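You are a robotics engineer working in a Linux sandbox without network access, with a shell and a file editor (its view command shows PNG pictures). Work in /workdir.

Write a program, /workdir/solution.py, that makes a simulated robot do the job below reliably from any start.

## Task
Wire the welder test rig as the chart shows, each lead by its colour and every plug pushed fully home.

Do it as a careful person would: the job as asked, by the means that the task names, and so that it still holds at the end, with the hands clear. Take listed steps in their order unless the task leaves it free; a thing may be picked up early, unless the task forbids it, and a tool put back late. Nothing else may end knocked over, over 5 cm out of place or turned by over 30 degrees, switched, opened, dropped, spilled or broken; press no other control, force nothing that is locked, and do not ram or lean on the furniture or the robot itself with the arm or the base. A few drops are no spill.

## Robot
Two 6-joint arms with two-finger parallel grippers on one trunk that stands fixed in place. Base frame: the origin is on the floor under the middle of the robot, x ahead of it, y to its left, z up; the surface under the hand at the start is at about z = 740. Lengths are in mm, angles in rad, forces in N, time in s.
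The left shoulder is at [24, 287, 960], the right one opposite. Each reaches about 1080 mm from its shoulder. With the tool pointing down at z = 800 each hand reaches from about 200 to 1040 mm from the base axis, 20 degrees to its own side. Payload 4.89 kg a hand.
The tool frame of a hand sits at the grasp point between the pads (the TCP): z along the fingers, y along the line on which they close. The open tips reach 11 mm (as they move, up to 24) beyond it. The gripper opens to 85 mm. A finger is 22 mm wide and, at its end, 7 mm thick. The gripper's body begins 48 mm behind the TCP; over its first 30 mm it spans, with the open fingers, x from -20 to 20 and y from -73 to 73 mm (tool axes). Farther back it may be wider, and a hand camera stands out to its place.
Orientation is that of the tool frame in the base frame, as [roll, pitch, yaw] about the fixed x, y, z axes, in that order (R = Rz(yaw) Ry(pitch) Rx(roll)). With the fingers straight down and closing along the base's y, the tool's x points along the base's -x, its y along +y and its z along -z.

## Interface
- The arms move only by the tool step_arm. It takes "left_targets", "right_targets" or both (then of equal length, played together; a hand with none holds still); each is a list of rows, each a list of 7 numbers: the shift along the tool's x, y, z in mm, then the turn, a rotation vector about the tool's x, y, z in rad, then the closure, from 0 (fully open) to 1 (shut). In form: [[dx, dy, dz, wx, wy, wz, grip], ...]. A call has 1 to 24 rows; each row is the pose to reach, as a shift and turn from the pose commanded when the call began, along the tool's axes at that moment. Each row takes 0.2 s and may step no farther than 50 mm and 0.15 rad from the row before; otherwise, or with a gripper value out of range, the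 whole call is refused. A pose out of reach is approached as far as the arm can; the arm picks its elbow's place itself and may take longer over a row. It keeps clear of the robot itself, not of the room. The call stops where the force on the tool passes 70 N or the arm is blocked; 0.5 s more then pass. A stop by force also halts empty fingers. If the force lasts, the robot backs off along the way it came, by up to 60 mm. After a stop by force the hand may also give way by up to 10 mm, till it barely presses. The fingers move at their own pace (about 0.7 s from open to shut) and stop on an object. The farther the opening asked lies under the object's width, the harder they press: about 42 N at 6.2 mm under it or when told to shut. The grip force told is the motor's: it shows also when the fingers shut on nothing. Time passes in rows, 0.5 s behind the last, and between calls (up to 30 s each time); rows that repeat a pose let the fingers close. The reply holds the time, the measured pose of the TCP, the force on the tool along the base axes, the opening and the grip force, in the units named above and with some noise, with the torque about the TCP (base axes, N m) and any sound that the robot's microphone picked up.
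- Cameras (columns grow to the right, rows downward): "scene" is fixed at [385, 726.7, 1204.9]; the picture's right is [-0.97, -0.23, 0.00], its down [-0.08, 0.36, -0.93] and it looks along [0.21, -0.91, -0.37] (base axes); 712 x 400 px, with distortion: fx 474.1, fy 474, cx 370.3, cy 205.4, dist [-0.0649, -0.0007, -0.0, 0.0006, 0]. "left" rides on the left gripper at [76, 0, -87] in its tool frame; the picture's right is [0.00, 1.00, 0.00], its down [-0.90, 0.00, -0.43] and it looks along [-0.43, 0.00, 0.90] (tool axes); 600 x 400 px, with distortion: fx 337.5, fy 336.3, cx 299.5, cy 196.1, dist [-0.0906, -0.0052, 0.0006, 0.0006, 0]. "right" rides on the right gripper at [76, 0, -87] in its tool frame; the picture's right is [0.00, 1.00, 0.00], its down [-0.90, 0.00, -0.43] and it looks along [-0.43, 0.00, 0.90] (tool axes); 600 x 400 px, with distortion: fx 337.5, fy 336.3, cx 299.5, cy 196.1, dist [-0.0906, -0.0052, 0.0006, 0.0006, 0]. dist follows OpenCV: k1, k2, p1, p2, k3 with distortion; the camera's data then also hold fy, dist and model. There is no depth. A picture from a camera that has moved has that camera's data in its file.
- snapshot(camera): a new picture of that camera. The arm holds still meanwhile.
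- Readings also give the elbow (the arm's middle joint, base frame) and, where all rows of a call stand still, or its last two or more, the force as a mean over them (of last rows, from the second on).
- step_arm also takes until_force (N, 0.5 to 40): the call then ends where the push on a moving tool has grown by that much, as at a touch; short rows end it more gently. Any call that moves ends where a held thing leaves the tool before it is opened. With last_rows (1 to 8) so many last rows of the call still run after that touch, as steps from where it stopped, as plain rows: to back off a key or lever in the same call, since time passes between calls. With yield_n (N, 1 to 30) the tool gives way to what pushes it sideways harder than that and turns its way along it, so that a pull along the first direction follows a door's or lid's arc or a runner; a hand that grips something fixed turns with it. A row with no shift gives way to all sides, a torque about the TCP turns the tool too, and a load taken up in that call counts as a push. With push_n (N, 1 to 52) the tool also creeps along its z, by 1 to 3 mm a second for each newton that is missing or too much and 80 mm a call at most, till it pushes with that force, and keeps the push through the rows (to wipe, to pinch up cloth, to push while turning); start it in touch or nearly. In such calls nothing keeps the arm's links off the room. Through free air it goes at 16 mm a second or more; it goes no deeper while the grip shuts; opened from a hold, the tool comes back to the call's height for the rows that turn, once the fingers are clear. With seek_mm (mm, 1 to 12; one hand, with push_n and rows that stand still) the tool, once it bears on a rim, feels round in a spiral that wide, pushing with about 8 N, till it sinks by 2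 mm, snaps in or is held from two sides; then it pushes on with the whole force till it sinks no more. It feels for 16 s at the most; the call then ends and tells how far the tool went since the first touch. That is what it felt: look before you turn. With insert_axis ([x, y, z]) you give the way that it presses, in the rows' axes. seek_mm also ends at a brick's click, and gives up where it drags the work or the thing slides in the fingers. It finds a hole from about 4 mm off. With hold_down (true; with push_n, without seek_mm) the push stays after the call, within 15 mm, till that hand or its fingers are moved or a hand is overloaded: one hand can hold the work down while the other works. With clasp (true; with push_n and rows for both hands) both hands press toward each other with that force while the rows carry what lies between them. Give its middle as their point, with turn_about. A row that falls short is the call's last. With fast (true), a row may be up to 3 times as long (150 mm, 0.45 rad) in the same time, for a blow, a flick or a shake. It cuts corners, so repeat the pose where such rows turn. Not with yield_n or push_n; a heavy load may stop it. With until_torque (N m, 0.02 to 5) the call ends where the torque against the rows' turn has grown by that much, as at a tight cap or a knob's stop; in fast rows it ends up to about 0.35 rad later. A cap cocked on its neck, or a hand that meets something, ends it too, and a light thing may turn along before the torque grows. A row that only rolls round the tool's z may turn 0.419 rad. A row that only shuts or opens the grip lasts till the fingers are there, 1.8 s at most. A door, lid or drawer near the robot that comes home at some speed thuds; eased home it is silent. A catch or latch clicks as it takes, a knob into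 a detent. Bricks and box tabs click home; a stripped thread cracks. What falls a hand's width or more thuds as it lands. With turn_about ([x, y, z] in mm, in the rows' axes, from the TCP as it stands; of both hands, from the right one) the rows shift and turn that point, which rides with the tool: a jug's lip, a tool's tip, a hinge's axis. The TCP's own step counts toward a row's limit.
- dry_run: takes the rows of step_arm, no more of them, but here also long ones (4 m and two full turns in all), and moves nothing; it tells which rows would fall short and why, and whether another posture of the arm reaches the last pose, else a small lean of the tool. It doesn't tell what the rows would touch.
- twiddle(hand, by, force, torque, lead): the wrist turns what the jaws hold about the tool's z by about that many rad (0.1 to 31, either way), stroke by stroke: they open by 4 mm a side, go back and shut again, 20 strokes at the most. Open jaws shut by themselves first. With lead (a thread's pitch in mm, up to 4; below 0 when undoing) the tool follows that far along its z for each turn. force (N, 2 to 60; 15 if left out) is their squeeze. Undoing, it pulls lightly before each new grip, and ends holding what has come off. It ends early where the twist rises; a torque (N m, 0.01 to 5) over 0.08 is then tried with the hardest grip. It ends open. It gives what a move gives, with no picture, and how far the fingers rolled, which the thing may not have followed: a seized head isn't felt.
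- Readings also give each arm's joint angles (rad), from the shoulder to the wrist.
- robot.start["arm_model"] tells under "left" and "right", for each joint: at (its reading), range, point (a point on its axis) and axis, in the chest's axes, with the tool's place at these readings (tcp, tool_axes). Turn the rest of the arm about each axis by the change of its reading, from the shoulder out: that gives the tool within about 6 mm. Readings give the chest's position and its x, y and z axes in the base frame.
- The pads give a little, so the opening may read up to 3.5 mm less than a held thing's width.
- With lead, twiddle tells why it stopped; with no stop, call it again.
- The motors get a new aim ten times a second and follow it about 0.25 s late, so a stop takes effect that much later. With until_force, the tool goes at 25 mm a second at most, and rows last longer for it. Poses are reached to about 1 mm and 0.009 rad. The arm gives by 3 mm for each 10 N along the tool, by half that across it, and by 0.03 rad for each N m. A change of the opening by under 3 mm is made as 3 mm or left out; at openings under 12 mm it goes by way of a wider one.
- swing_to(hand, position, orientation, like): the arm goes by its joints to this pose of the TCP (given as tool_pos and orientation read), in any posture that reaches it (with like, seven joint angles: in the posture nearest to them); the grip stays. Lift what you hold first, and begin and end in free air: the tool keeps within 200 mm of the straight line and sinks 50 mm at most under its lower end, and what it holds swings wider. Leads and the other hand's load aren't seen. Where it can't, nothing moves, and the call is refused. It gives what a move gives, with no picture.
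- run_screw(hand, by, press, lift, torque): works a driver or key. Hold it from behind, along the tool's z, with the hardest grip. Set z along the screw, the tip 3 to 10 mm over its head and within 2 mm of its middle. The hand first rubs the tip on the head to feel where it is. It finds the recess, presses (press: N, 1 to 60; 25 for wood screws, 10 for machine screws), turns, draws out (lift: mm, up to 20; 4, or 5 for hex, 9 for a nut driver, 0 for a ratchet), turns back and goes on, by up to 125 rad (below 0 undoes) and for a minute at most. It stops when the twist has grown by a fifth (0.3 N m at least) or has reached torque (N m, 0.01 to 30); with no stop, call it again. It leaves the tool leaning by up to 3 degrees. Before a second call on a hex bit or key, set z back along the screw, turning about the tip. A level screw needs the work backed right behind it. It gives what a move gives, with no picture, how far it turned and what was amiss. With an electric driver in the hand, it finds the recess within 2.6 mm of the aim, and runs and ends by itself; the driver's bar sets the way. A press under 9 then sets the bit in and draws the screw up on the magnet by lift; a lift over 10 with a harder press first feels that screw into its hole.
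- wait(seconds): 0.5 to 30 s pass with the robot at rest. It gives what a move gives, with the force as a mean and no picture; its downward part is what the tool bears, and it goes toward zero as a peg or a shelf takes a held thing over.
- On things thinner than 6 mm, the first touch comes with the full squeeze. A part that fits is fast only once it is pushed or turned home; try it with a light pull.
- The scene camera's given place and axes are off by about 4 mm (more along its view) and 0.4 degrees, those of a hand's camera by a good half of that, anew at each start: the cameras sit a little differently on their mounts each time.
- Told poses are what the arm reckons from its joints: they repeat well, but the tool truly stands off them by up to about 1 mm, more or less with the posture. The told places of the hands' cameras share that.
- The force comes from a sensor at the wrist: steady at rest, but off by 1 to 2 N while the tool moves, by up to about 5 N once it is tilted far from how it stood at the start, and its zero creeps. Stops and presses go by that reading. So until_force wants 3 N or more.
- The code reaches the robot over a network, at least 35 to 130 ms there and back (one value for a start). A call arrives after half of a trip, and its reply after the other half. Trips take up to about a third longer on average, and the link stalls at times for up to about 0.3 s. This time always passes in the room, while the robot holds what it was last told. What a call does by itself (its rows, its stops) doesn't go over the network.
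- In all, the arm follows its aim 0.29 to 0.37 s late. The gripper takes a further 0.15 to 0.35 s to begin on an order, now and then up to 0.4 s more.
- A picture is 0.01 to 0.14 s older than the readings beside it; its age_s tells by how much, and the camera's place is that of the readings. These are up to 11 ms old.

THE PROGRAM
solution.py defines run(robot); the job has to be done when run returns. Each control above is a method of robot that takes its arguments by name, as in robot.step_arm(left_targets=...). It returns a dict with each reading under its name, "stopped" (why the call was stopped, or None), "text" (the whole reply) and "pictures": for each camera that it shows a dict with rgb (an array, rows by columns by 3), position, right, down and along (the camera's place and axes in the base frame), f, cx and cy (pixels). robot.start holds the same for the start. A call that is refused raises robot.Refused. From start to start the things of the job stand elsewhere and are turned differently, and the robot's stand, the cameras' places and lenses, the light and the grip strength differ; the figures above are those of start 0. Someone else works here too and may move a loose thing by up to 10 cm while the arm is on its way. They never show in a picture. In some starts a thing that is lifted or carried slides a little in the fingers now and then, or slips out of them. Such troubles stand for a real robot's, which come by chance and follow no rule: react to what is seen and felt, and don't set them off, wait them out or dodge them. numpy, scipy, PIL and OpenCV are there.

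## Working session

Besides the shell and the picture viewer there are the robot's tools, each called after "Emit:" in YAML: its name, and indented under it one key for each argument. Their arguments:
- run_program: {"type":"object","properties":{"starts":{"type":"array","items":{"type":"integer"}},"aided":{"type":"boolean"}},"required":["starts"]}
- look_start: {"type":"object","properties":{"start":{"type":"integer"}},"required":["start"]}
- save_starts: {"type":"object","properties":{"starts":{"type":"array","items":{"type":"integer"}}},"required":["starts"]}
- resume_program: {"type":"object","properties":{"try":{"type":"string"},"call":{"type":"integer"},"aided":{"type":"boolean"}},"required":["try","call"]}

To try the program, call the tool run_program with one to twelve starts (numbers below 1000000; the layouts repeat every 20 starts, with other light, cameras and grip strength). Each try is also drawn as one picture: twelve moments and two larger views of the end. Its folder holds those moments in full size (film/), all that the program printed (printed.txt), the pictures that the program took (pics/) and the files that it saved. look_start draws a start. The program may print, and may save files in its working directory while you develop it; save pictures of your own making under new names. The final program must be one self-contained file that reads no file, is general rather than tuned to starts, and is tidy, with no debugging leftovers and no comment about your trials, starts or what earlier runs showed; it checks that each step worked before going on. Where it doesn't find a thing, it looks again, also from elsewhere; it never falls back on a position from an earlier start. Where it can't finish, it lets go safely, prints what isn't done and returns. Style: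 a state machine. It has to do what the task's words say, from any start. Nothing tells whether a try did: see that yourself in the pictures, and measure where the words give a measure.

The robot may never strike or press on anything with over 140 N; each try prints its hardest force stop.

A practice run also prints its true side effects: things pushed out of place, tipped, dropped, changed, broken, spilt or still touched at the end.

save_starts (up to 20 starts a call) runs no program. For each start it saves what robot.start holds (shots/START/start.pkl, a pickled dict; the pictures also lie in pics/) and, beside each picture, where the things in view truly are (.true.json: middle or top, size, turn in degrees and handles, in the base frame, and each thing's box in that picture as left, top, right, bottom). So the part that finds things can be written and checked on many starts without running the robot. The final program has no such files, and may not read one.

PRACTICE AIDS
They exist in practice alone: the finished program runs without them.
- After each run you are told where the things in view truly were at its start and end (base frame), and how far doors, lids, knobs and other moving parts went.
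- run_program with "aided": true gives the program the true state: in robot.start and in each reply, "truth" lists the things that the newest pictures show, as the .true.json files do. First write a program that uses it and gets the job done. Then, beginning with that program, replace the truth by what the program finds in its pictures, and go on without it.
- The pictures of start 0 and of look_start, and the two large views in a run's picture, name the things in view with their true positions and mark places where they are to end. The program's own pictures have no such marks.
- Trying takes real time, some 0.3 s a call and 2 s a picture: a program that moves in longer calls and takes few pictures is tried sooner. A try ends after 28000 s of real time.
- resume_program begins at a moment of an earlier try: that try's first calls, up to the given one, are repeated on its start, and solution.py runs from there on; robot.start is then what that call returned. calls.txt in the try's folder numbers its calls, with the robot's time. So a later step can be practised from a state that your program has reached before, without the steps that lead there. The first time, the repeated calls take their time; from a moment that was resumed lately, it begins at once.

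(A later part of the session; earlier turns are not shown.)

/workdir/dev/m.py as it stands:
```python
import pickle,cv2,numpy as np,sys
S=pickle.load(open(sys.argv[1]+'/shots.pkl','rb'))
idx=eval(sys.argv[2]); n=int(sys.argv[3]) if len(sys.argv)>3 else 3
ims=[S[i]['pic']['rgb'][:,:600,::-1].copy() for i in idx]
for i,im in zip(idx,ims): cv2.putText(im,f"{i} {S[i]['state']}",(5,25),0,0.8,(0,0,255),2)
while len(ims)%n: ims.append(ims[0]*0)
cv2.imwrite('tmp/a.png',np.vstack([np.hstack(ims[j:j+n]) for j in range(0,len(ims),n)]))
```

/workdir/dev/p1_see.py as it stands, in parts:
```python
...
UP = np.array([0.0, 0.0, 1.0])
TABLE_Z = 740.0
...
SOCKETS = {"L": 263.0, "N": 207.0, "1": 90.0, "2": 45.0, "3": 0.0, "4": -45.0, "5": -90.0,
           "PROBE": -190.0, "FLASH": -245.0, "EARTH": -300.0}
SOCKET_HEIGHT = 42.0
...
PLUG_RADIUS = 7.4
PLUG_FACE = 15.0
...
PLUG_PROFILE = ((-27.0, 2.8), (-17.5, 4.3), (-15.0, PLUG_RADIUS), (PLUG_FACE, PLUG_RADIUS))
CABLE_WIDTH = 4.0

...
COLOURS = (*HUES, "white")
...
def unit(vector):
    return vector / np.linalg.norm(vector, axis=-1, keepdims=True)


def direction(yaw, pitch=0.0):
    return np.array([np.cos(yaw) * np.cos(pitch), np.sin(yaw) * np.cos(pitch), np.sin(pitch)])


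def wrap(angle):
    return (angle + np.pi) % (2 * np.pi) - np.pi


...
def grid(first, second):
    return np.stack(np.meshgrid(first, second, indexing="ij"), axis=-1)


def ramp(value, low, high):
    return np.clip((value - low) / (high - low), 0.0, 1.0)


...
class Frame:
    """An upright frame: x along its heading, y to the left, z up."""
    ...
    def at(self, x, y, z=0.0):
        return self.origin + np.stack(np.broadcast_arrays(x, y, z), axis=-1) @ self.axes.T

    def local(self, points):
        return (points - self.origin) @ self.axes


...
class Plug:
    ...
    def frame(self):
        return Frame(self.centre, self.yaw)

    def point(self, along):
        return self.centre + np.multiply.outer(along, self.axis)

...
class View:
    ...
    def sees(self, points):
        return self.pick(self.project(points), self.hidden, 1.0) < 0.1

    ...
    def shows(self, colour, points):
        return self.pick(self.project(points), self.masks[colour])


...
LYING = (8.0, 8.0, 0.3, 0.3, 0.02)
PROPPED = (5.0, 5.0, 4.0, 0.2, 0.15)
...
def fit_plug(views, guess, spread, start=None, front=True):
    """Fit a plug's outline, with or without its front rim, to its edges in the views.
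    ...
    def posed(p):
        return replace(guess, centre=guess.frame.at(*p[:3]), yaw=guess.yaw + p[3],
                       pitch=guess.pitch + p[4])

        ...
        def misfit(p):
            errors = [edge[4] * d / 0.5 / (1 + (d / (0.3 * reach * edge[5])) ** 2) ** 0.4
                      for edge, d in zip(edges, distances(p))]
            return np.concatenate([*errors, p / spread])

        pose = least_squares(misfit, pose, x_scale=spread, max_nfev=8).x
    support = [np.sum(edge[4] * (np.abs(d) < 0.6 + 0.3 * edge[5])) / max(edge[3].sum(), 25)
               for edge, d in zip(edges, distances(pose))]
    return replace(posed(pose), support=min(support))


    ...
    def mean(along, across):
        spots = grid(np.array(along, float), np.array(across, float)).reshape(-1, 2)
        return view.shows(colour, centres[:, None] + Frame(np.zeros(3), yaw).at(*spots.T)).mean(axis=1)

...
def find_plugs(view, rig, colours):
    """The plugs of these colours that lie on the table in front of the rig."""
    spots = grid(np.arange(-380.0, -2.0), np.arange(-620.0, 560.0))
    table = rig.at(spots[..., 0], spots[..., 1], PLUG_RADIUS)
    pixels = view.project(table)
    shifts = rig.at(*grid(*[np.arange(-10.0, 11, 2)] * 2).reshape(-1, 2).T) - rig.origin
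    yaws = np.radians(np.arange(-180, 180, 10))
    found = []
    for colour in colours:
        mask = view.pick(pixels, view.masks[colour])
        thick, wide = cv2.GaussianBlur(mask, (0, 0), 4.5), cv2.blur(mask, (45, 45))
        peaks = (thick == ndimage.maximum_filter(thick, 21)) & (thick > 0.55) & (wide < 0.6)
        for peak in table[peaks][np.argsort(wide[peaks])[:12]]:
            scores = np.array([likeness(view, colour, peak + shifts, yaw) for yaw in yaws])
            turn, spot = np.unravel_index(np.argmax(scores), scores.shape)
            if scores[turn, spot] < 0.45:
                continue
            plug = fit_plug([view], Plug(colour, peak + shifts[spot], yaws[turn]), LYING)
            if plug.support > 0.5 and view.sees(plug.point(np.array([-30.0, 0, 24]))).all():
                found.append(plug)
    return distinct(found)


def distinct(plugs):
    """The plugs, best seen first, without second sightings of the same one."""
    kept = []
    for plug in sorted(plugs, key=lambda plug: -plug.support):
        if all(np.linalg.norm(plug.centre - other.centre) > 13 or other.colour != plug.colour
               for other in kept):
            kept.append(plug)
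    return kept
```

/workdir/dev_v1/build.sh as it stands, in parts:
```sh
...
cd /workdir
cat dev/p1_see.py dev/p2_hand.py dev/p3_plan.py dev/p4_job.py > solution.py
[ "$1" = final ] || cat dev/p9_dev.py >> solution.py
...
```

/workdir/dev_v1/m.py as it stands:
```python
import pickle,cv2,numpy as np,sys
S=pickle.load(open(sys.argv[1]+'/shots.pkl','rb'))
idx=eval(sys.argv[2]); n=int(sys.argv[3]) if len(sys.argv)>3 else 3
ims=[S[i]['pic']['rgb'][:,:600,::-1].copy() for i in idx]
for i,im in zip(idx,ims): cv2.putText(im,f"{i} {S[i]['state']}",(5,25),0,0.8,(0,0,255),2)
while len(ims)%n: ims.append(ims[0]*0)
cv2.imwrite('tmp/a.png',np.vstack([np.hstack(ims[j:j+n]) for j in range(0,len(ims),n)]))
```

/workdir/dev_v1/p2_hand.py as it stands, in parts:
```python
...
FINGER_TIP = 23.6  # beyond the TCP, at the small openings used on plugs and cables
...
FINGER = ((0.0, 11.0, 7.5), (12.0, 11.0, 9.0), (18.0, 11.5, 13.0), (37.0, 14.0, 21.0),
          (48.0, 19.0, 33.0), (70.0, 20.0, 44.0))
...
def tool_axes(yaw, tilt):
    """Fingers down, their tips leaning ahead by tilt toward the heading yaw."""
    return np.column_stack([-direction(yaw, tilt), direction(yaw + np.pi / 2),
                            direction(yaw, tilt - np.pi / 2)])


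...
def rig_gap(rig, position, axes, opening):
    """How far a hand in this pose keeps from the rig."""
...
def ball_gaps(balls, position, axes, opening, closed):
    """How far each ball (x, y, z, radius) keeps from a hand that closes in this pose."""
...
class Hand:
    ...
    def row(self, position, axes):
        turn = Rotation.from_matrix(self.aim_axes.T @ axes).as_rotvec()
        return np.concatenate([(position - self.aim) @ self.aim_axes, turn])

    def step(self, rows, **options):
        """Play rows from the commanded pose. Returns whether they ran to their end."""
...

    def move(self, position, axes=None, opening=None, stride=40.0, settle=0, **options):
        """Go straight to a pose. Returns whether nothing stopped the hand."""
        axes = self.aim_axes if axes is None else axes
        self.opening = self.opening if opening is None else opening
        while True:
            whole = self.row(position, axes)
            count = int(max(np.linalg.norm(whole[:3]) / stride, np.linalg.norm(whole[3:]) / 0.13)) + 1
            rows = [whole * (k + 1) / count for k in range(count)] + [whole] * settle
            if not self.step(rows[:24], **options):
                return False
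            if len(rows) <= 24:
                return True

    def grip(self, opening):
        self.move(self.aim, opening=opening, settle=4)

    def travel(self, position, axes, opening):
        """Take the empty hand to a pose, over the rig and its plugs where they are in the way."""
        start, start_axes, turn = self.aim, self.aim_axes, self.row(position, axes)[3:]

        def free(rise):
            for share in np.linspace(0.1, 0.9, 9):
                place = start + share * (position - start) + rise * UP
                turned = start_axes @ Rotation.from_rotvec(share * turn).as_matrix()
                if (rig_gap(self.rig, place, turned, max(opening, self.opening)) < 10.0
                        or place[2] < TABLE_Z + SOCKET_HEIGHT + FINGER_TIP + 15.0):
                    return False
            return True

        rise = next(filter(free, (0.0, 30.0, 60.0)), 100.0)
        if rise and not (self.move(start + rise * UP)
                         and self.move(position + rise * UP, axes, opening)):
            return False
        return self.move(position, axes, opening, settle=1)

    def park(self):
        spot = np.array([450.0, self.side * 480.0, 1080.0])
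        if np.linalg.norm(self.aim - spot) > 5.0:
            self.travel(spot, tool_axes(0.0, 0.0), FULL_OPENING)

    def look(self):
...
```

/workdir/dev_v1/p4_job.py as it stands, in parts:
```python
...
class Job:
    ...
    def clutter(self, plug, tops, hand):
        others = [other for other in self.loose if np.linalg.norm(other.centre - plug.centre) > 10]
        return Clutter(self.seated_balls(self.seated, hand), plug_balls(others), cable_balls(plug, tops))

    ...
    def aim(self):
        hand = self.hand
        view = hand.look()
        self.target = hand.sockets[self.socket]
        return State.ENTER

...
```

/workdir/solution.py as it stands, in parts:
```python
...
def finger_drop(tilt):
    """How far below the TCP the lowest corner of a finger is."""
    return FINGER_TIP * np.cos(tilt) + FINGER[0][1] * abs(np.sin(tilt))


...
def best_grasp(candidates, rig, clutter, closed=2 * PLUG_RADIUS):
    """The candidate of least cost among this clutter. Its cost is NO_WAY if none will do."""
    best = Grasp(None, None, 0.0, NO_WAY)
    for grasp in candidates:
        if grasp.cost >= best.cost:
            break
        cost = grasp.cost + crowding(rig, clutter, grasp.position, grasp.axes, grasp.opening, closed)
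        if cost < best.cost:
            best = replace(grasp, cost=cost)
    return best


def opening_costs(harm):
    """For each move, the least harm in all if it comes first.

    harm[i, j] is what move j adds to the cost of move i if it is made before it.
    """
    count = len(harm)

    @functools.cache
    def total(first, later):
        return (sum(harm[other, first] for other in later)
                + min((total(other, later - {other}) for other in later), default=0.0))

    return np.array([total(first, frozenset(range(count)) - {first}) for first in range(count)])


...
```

```bash
cd /workdir && python3 - <<'EOF'
s=open('dev/p1_see.py').read()
s=s.replace('''            if plug.support > 0.5 and view.sees(plug.point(np.array([-30.0, 0, 24]))).all():
                found.append(plug)
''','''            ends = plug.point(np.array([-30.0, 0.0, 24.0]))
            if plug.support > 0.5 and view.sees(ends).all() and rig.local(ends)[:, 0].max() < 3.0:
                found.append(plug)
''')
s=s.replace('''def distinct(plugs):''','''def locate_plug(views, rig, expected):
    """The plug near the expected one, lying flat or propped on something, or None."""
    best, most = None, 0.35
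    for view in views:
        for seen in find_plugs(view, rig, [expected.colour]):
            if np.linalg.norm(seen.centre - expected.centre) > 20:
                continue
            sight = (seen.centre - view.position) / (seen.centre - view.position)[2]
            for rise, spread, handicap in ((0.0, LYING, 0.0), (0.0, PROPPED, 0.08), (8.0, PROPPED, 0.08)):
                plug = fit_plug(views, replace(seen, centre=seen.centre + rise * sight), spread)
                if plug.support - handicap > most:
                    best, most = plug, plug.support - handicap
    return best


def distinct(plugs):''')
s=s.replace('''    return replace(posed(pose), support=min(support))''','''    return replace(posed(pose), support=np.mean(sorted(support)[:2]))''')
open('dev/p1_see.py','w').write(s)

s=open('dev/p2_hand.py').read()
old=s[s.index("    def move(self, position"):s.index("    def park(self)")]
s=s.replace(old,'''    def move(self, position, axes=None, opening=None, stride=40.0, settle=0, **options):
        """Go straight to a pose. Returns whether nothing stopped the hand."""
        axes = self.aim_axes if axes is None else axes
        self.opening = self.opening if opening is None else opening
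        while True:
            whole = self.row(position, axes)
            count = int(max(np.linalg.norm(whole[:3]) / stride, np.linalg.norm(whole[3:]) / 0.13)) + 1
            rows = [whole * (k + 1) / count for k in range(count)] + [whole] * settle
            if not self.step(rows[:24], **options):
                return False
            if len(rows) <= 24:
                return True

    def reckon(self):
        """Count further steps from the measured pose. The hand must stand still and free."""
        self.aim, self.aim_axes = self.position, self.axes

    def grip(self, opening):
        self.move(self.aim, opening=opening, settle=4)

    def back_out(self, distance):
        """Draw the empty hand back along its fingers, and out of a cable that it has hooked."""
        gently = dict(stride=10.0, until_force=7.0)
        for sway in (0.0, 1.2, -1.2, 0.0, 2.2, -2.2):
            if self.move(self.aim - distance * self.aim_axes[:, 2], **gently):
                return True
            pull = self.force
            self.move(self.aim + 30.0 * unit(pull), **gently)
            self.move(self.aim + 35.0 * direction(np.arctan2(pull[1], pull[0]) + sway), **gently)
            distance = max(TABLE_Z + 170.0 - self.aim[2], 30.0)
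        return False

    def travel(self, position, axes, opening):
        """Take the empty hand to a pose, over the rig and its plugs where they are in the way."""
        start, start_axes, turn = self.aim, self.aim_axes, self.row(position, axes)[3:]

        def free(rise):
            for share in np.linspace(0.1, 0.9, 9):
                place = start + share * (position - start) + rise * UP
                turned = start_axes @ Rotation.from_rotvec(share * turn).as_matrix()
                if (rig_gap(self.rig, place, turned, max(opening, self.opening)) < 10.0
                        or place[2] < TABLE_Z + SOCKET_HEIGHT + FINGER_TIP + 15.0):
                    return False
            return True

        rise = next(filter(free, (0.0, 30.0, 60.0)), 100.0)
        went = not rise or (self.move(start + rise * UP) and self.move(position + rise * UP, axes, opening))
        went = went and self.move(position, axes, opening, settle=1)
        if not went and np.linalg.norm(self.force) > 10.0:
            self.back_out(40.0)
        went = went and np.linalg.norm(self.position - position) < 8.0
        if went:
            self.reckon()
        return went

''')
s=s.replace('''        if np.linalg.norm(self.aim - spot) > 5.0:''','''        if np.linalg.norm(self.position - spot) > 20.0:''')
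open('dev/p2_hand.py','w').write(s)
EOF
cat > dev/p3_plan.py <<'EOF'


# ---------------------------------------------------------------- planning

NO_BALLS = np.zeros((0, 4))
NO_WAY = 8.0  # the cost from which on a plug is pulled free rather than grasped where it lies
CABLE_LEVELS = (2.0, 9.0, 13.0, 17.0, 21.0, 25.0, 29.0, 33.0, 37.0, 41.0)


@dataclass
class Clutter:
    """What lies around a grasp, as balls: rows of x, y, z and radius."""
    seated: np.ndarray
    loose: np.ndarray
    cables: np.ndarray


@dataclass
class Grasp:
    position: np.ndarray
    axes: np.ndarray
    opening: float
    cost: float


def as_balls(points, radii):
    return np.column_stack([points, np.broadcast_to(radii, len(points))])


def plug_balls(plugs):
    along = np.array([-25.0, -19, -12, -6, 0, 6, 11, 20, 26])
    radii = [3.0, 4.5] + [PLUG_RADIUS] * 5 + [2.0] * 2
    return np.vstack([NO_BALLS] + [as_balls(plug.point(along), radii) for plug in plugs])


def cable_balls(views, rig, plug, levels, middle, reach):
    """The places around the middle at which all views agree on a cable, but for the plug itself."""
    spots = grid(*[np.arange(-reach, reach + 1, 2.0)] * 2) + rig.local(middle)[:2]
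    points = np.concatenate([rig.at(spots[..., 0], spots[..., 1], level) for level in levels])
    along = (points - plug.centre) @ plug.axis
    seen = np.array([view.sees(points) for view in views])
    behind_plug = []
    for view in views:
        sight = unit(points - view.position)
        across = np.sum((points - plug.centre) * unit(np.cross(sight, plug.axis)), axis=-1)
        behind_plug.append((np.abs(across) < PLUG_RADIUS + 1.0) & (np.abs(along + 2.0) < 21.0)
                           & (points[..., 2] < plug.centre[2]))
    own_body = (np.abs(plug.frame.local(points)[..., 1]) < PLUG_RADIUS + 3.0) & (np.abs(along + 2.0) < 30.0)
    found = np.zeros(points.shape[:-1], bool)
    for colour in COLOURS:
        shown = np.array([view.shows(colour, points) > 0.5 for view in views])
        agreed = np.all(shown | ~seen | behind_plug, axis=0) & (shown.sum(axis=0) >= min(len(views), 2))
        found |= agreed & ~own_body if colour == plug.colour else agreed
    return as_balls(points[found & (rig.local(points)[..., 0] < -4.0)], CABLE_WIDTH / 2)


def hanging_balls(rig, socket, partner):
    """Where the cable from a socket will hang, up to halfway to its partner's socket."""
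    span = SOCKETS[partner] - SOCKETS[socket]
    share = np.linspace(0.0, 0.5, 50)
    out = 42.0 + 0.5 * np.sqrt(max(CABLE_LENGTH ** 2 - 1.3 * span ** 2, 1e4)) * np.sin(np.pi * share) ** 0.8
    height = np.interp(share, (0.0, 0.06, 0.4), (SOCKET_HEIGHT, SOCKET_HEIGHT - 4.0, 2.0))
    aside = SOCKETS[socket] + span * (1 - np.cos(np.pi * share)) / 2
    return as_balls(rig.at(-out, aside, height), CABLE_WIDTH / 2)


def finger_drop(tilt):
    """How far below the TCP the lowest corner of a finger is."""
    return FINGER_TIP * np.cos(tilt) + FINGER[0][1] * abs(np.sin(tilt))


def crowding(rig, clutter, grasp, closed):
    """The cost of what the hand would come near or touch in this grasp."""
    def gaps(balls, closed):
        return ball_gaps(balls, grasp.position, grasp.axes, grasp.opening, closed)

    cost = (np.interp(gaps(clutter.seated, closed).min(initial=9.0), (0.0, 1.5, 6.0), (NO_WAY, 2.5, 0.0))
            + np.interp(gaps(clutter.loose, closed).min(initial=9.0), (-2.5, 0.0, 3.0), (NO_WAY, 2.0, 0.0)))
    if cost < NO_WAY:
        low = clutter.cables[:, 2] < rig.origin[2] + CABLE_WIDTH
        beside = ramp(gaps(clutter.cables[low] - [0, 0, 0, 0.5], closed), 0.5, -0.5)
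        above = ramp(gaps(clutter.cables[~low], -20.0), 1.0, -1.0)
        cost += min(0.3 * beside.sum(), 5.0) + 0.3 * above.sum()
    if cost < NO_WAY:
        cost += np.interp(rig_gap(rig, grasp.position, grasp.axes, grasp.opening),
                          (2.0, 3.0, 7.0), (NO_WAY, 2.0, 0.0))
    return cost


def plug_grasps(plug, rig):
    """Ways to take the plug by its barrel with the fingertips off the table, best first."""
    half, floor = FINGER[0][1], max(rig.origin[2], plug.centre[2] - 10.0)
    along = np.arange(-PLUG_FACE, PLUG_FACE, 0.5)
    found = []
    for lean, rise, setback in itertools.product((0.18, 0.26, 0.38, 0.5, 0.6), (1.0, 4.8),
                                                 (3.5, 7.0, 11.0, 15.0)):
        tilt = lean + plug.pitch
        height = floor + rise + finger_drop(tilt) - plug.centre[2]
        ahead = PLUG_FACE - setback - FINGER_TIP * np.sin(tilt) - half * np.cos(tilt)
        on_pad = (np.outer(along, direction(0.0, plug.pitch)) - [ahead, 0, height]) @ tool_axes(0.0, tilt)
        held = 0.5 * np.sum((np.abs(on_pad[:, 0]) < half) & (on_pad[:, 2] < FINGER_TIP - 0.3))
        weak = np.interp(held, (7.0, 10.0, 15.0, 21.0), (NO_WAY, 3.5, 1.0, 0.0))
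        for turn, (opening, aside) in itertools.product(
                (0.0, 0.2, -0.2), ((28.0, 0.0), (23.0, 0.0), (19.0, 0.0), (24.0, 2.5), (24.0, -2.5))):
            play = opening / 2 - PLUG_RADIUS - abs(aside) - half * abs(np.sin(turn))
            cost = (weak + np.interp(play, (1.0, 2.0, 6.5), (NO_WAY, 1.0, 0.0)) + 4.0 * abs(turn)
                    + 0.1 * abs(aside) + 2.0 * abs(lean - 0.26) + 0.1 * (rise - 1.0))
            if cost < NO_WAY:
                position = Frame(plug.centre, plug.yaw + turn).at(ahead, aside, height)
                found.append(Grasp(position, tool_axes(plug.yaw + turn, tilt), opening, cost))
    return sorted(found, key=lambda grasp: grasp.cost)


def cable_grasps(path, rig):
    """Ways to take a lying cable, the nearer to its plug the better."""
    found = []
    for k in range(4, len(path) - 2):
        along = rig.local(path[k - 2]) - rig.local(path[k + 2])
        yaw = rig.heading + wrap(2 * np.arctan2(along[1], along[0])) / 2
        for tilt, opening in itertools.product((0.0, 0.2), (20.0, 13.0)):
            axes = tool_axes(yaw, tilt)
            corner = path[k] + (0.5 - CABLE_WIDTH / 2) * UP
            position = corner - axes @ [25.0 * tilt, 0.0, FINGER_TIP] + 1.2 * tilt * UP
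            found.append(Grasp(position, axes, opening, 0.06 * k + 8.0 * tilt + 0.1 * (20.0 - opening)))
    return sorted(found, key=lambda grasp: grasp.cost)


def best_grasp(candidates, rig, clutter, closed=2 * PLUG_RADIUS):
    """The candidate of least cost among this clutter. Its cost is NO_WAY if none will do."""
    best = Grasp(None, None, 0.0, NO_WAY)
    for grasp in candidates:
        if grasp.cost >= best.cost:
            break
        cost = grasp.cost + crowding(rig, clutter, grasp, closed)
        if cost < best.cost:
            best = replace(grasp, cost=cost)
    return best


def harm_if_first(harm):
    """For each move, the least harm in all if it comes first.

    harm[i, j] is what move j adds to the cost of move i if it is made before it.
    """
    @functools.cache
    def total(first, later):
        return (sum(harm[other, first] for other in later)
                + min((total(other, later - {other}) for other in later), default=0.0))

    moves = frozenset(range(len(harm)))
    return [total(first, moves - {first}) for first in sorted(moves)]


def trace_cable(views, rig, plug):
    """Points along the plug's cable, from the plug on, as far as it is seen lying on the table."""
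    def shown(points):
        masks = [np.where(view.sees(points), view.shows(plug.colour, points), 0.4) for view in views]
        return np.mean(masks, axis=0)

    level = rig.origin[2] + CABLE_WIDTH / 2
    path, yaw, lost = [plug.point(-27.0)], plug.yaw + np.pi, 0
    while len(path) < 45 and lost < 5:
        yaws = yaw + np.linspace(-0.3, 0.3, 13)
        ahead = path[-1] + np.array([direction(way) for way in yaws])[:, None] * np.arange(3.0, 16.0, 2.0)[:, None]
        ahead[..., 2] = max(path[-1][2] - 0.8, level)
        scores = shown(ahead).mean(axis=1)
        lost = lost + 1 if scores.max() < 0.45 else 0
        if not lost:
            yaw = np.average(yaws, weights=np.clip(scores - 0.8 * scores.max(), 0, None))
        path.append(np.append((path[-1] + 4.0 * direction(yaw))[:2], ahead[0, 0, 2]))
    return np.array(path[:len(path) - lost])
EOF
sed -i 's/^CABLE_WIDTH = 4.0/CABLE_WIDTH = 4.0\nCABLE_LENGTH = 325.0/' dev/p1_see.py
python3 dev/m.py runs/009_start1 "[54,55,77,78,84,85]"
```

```text
(no output)
```

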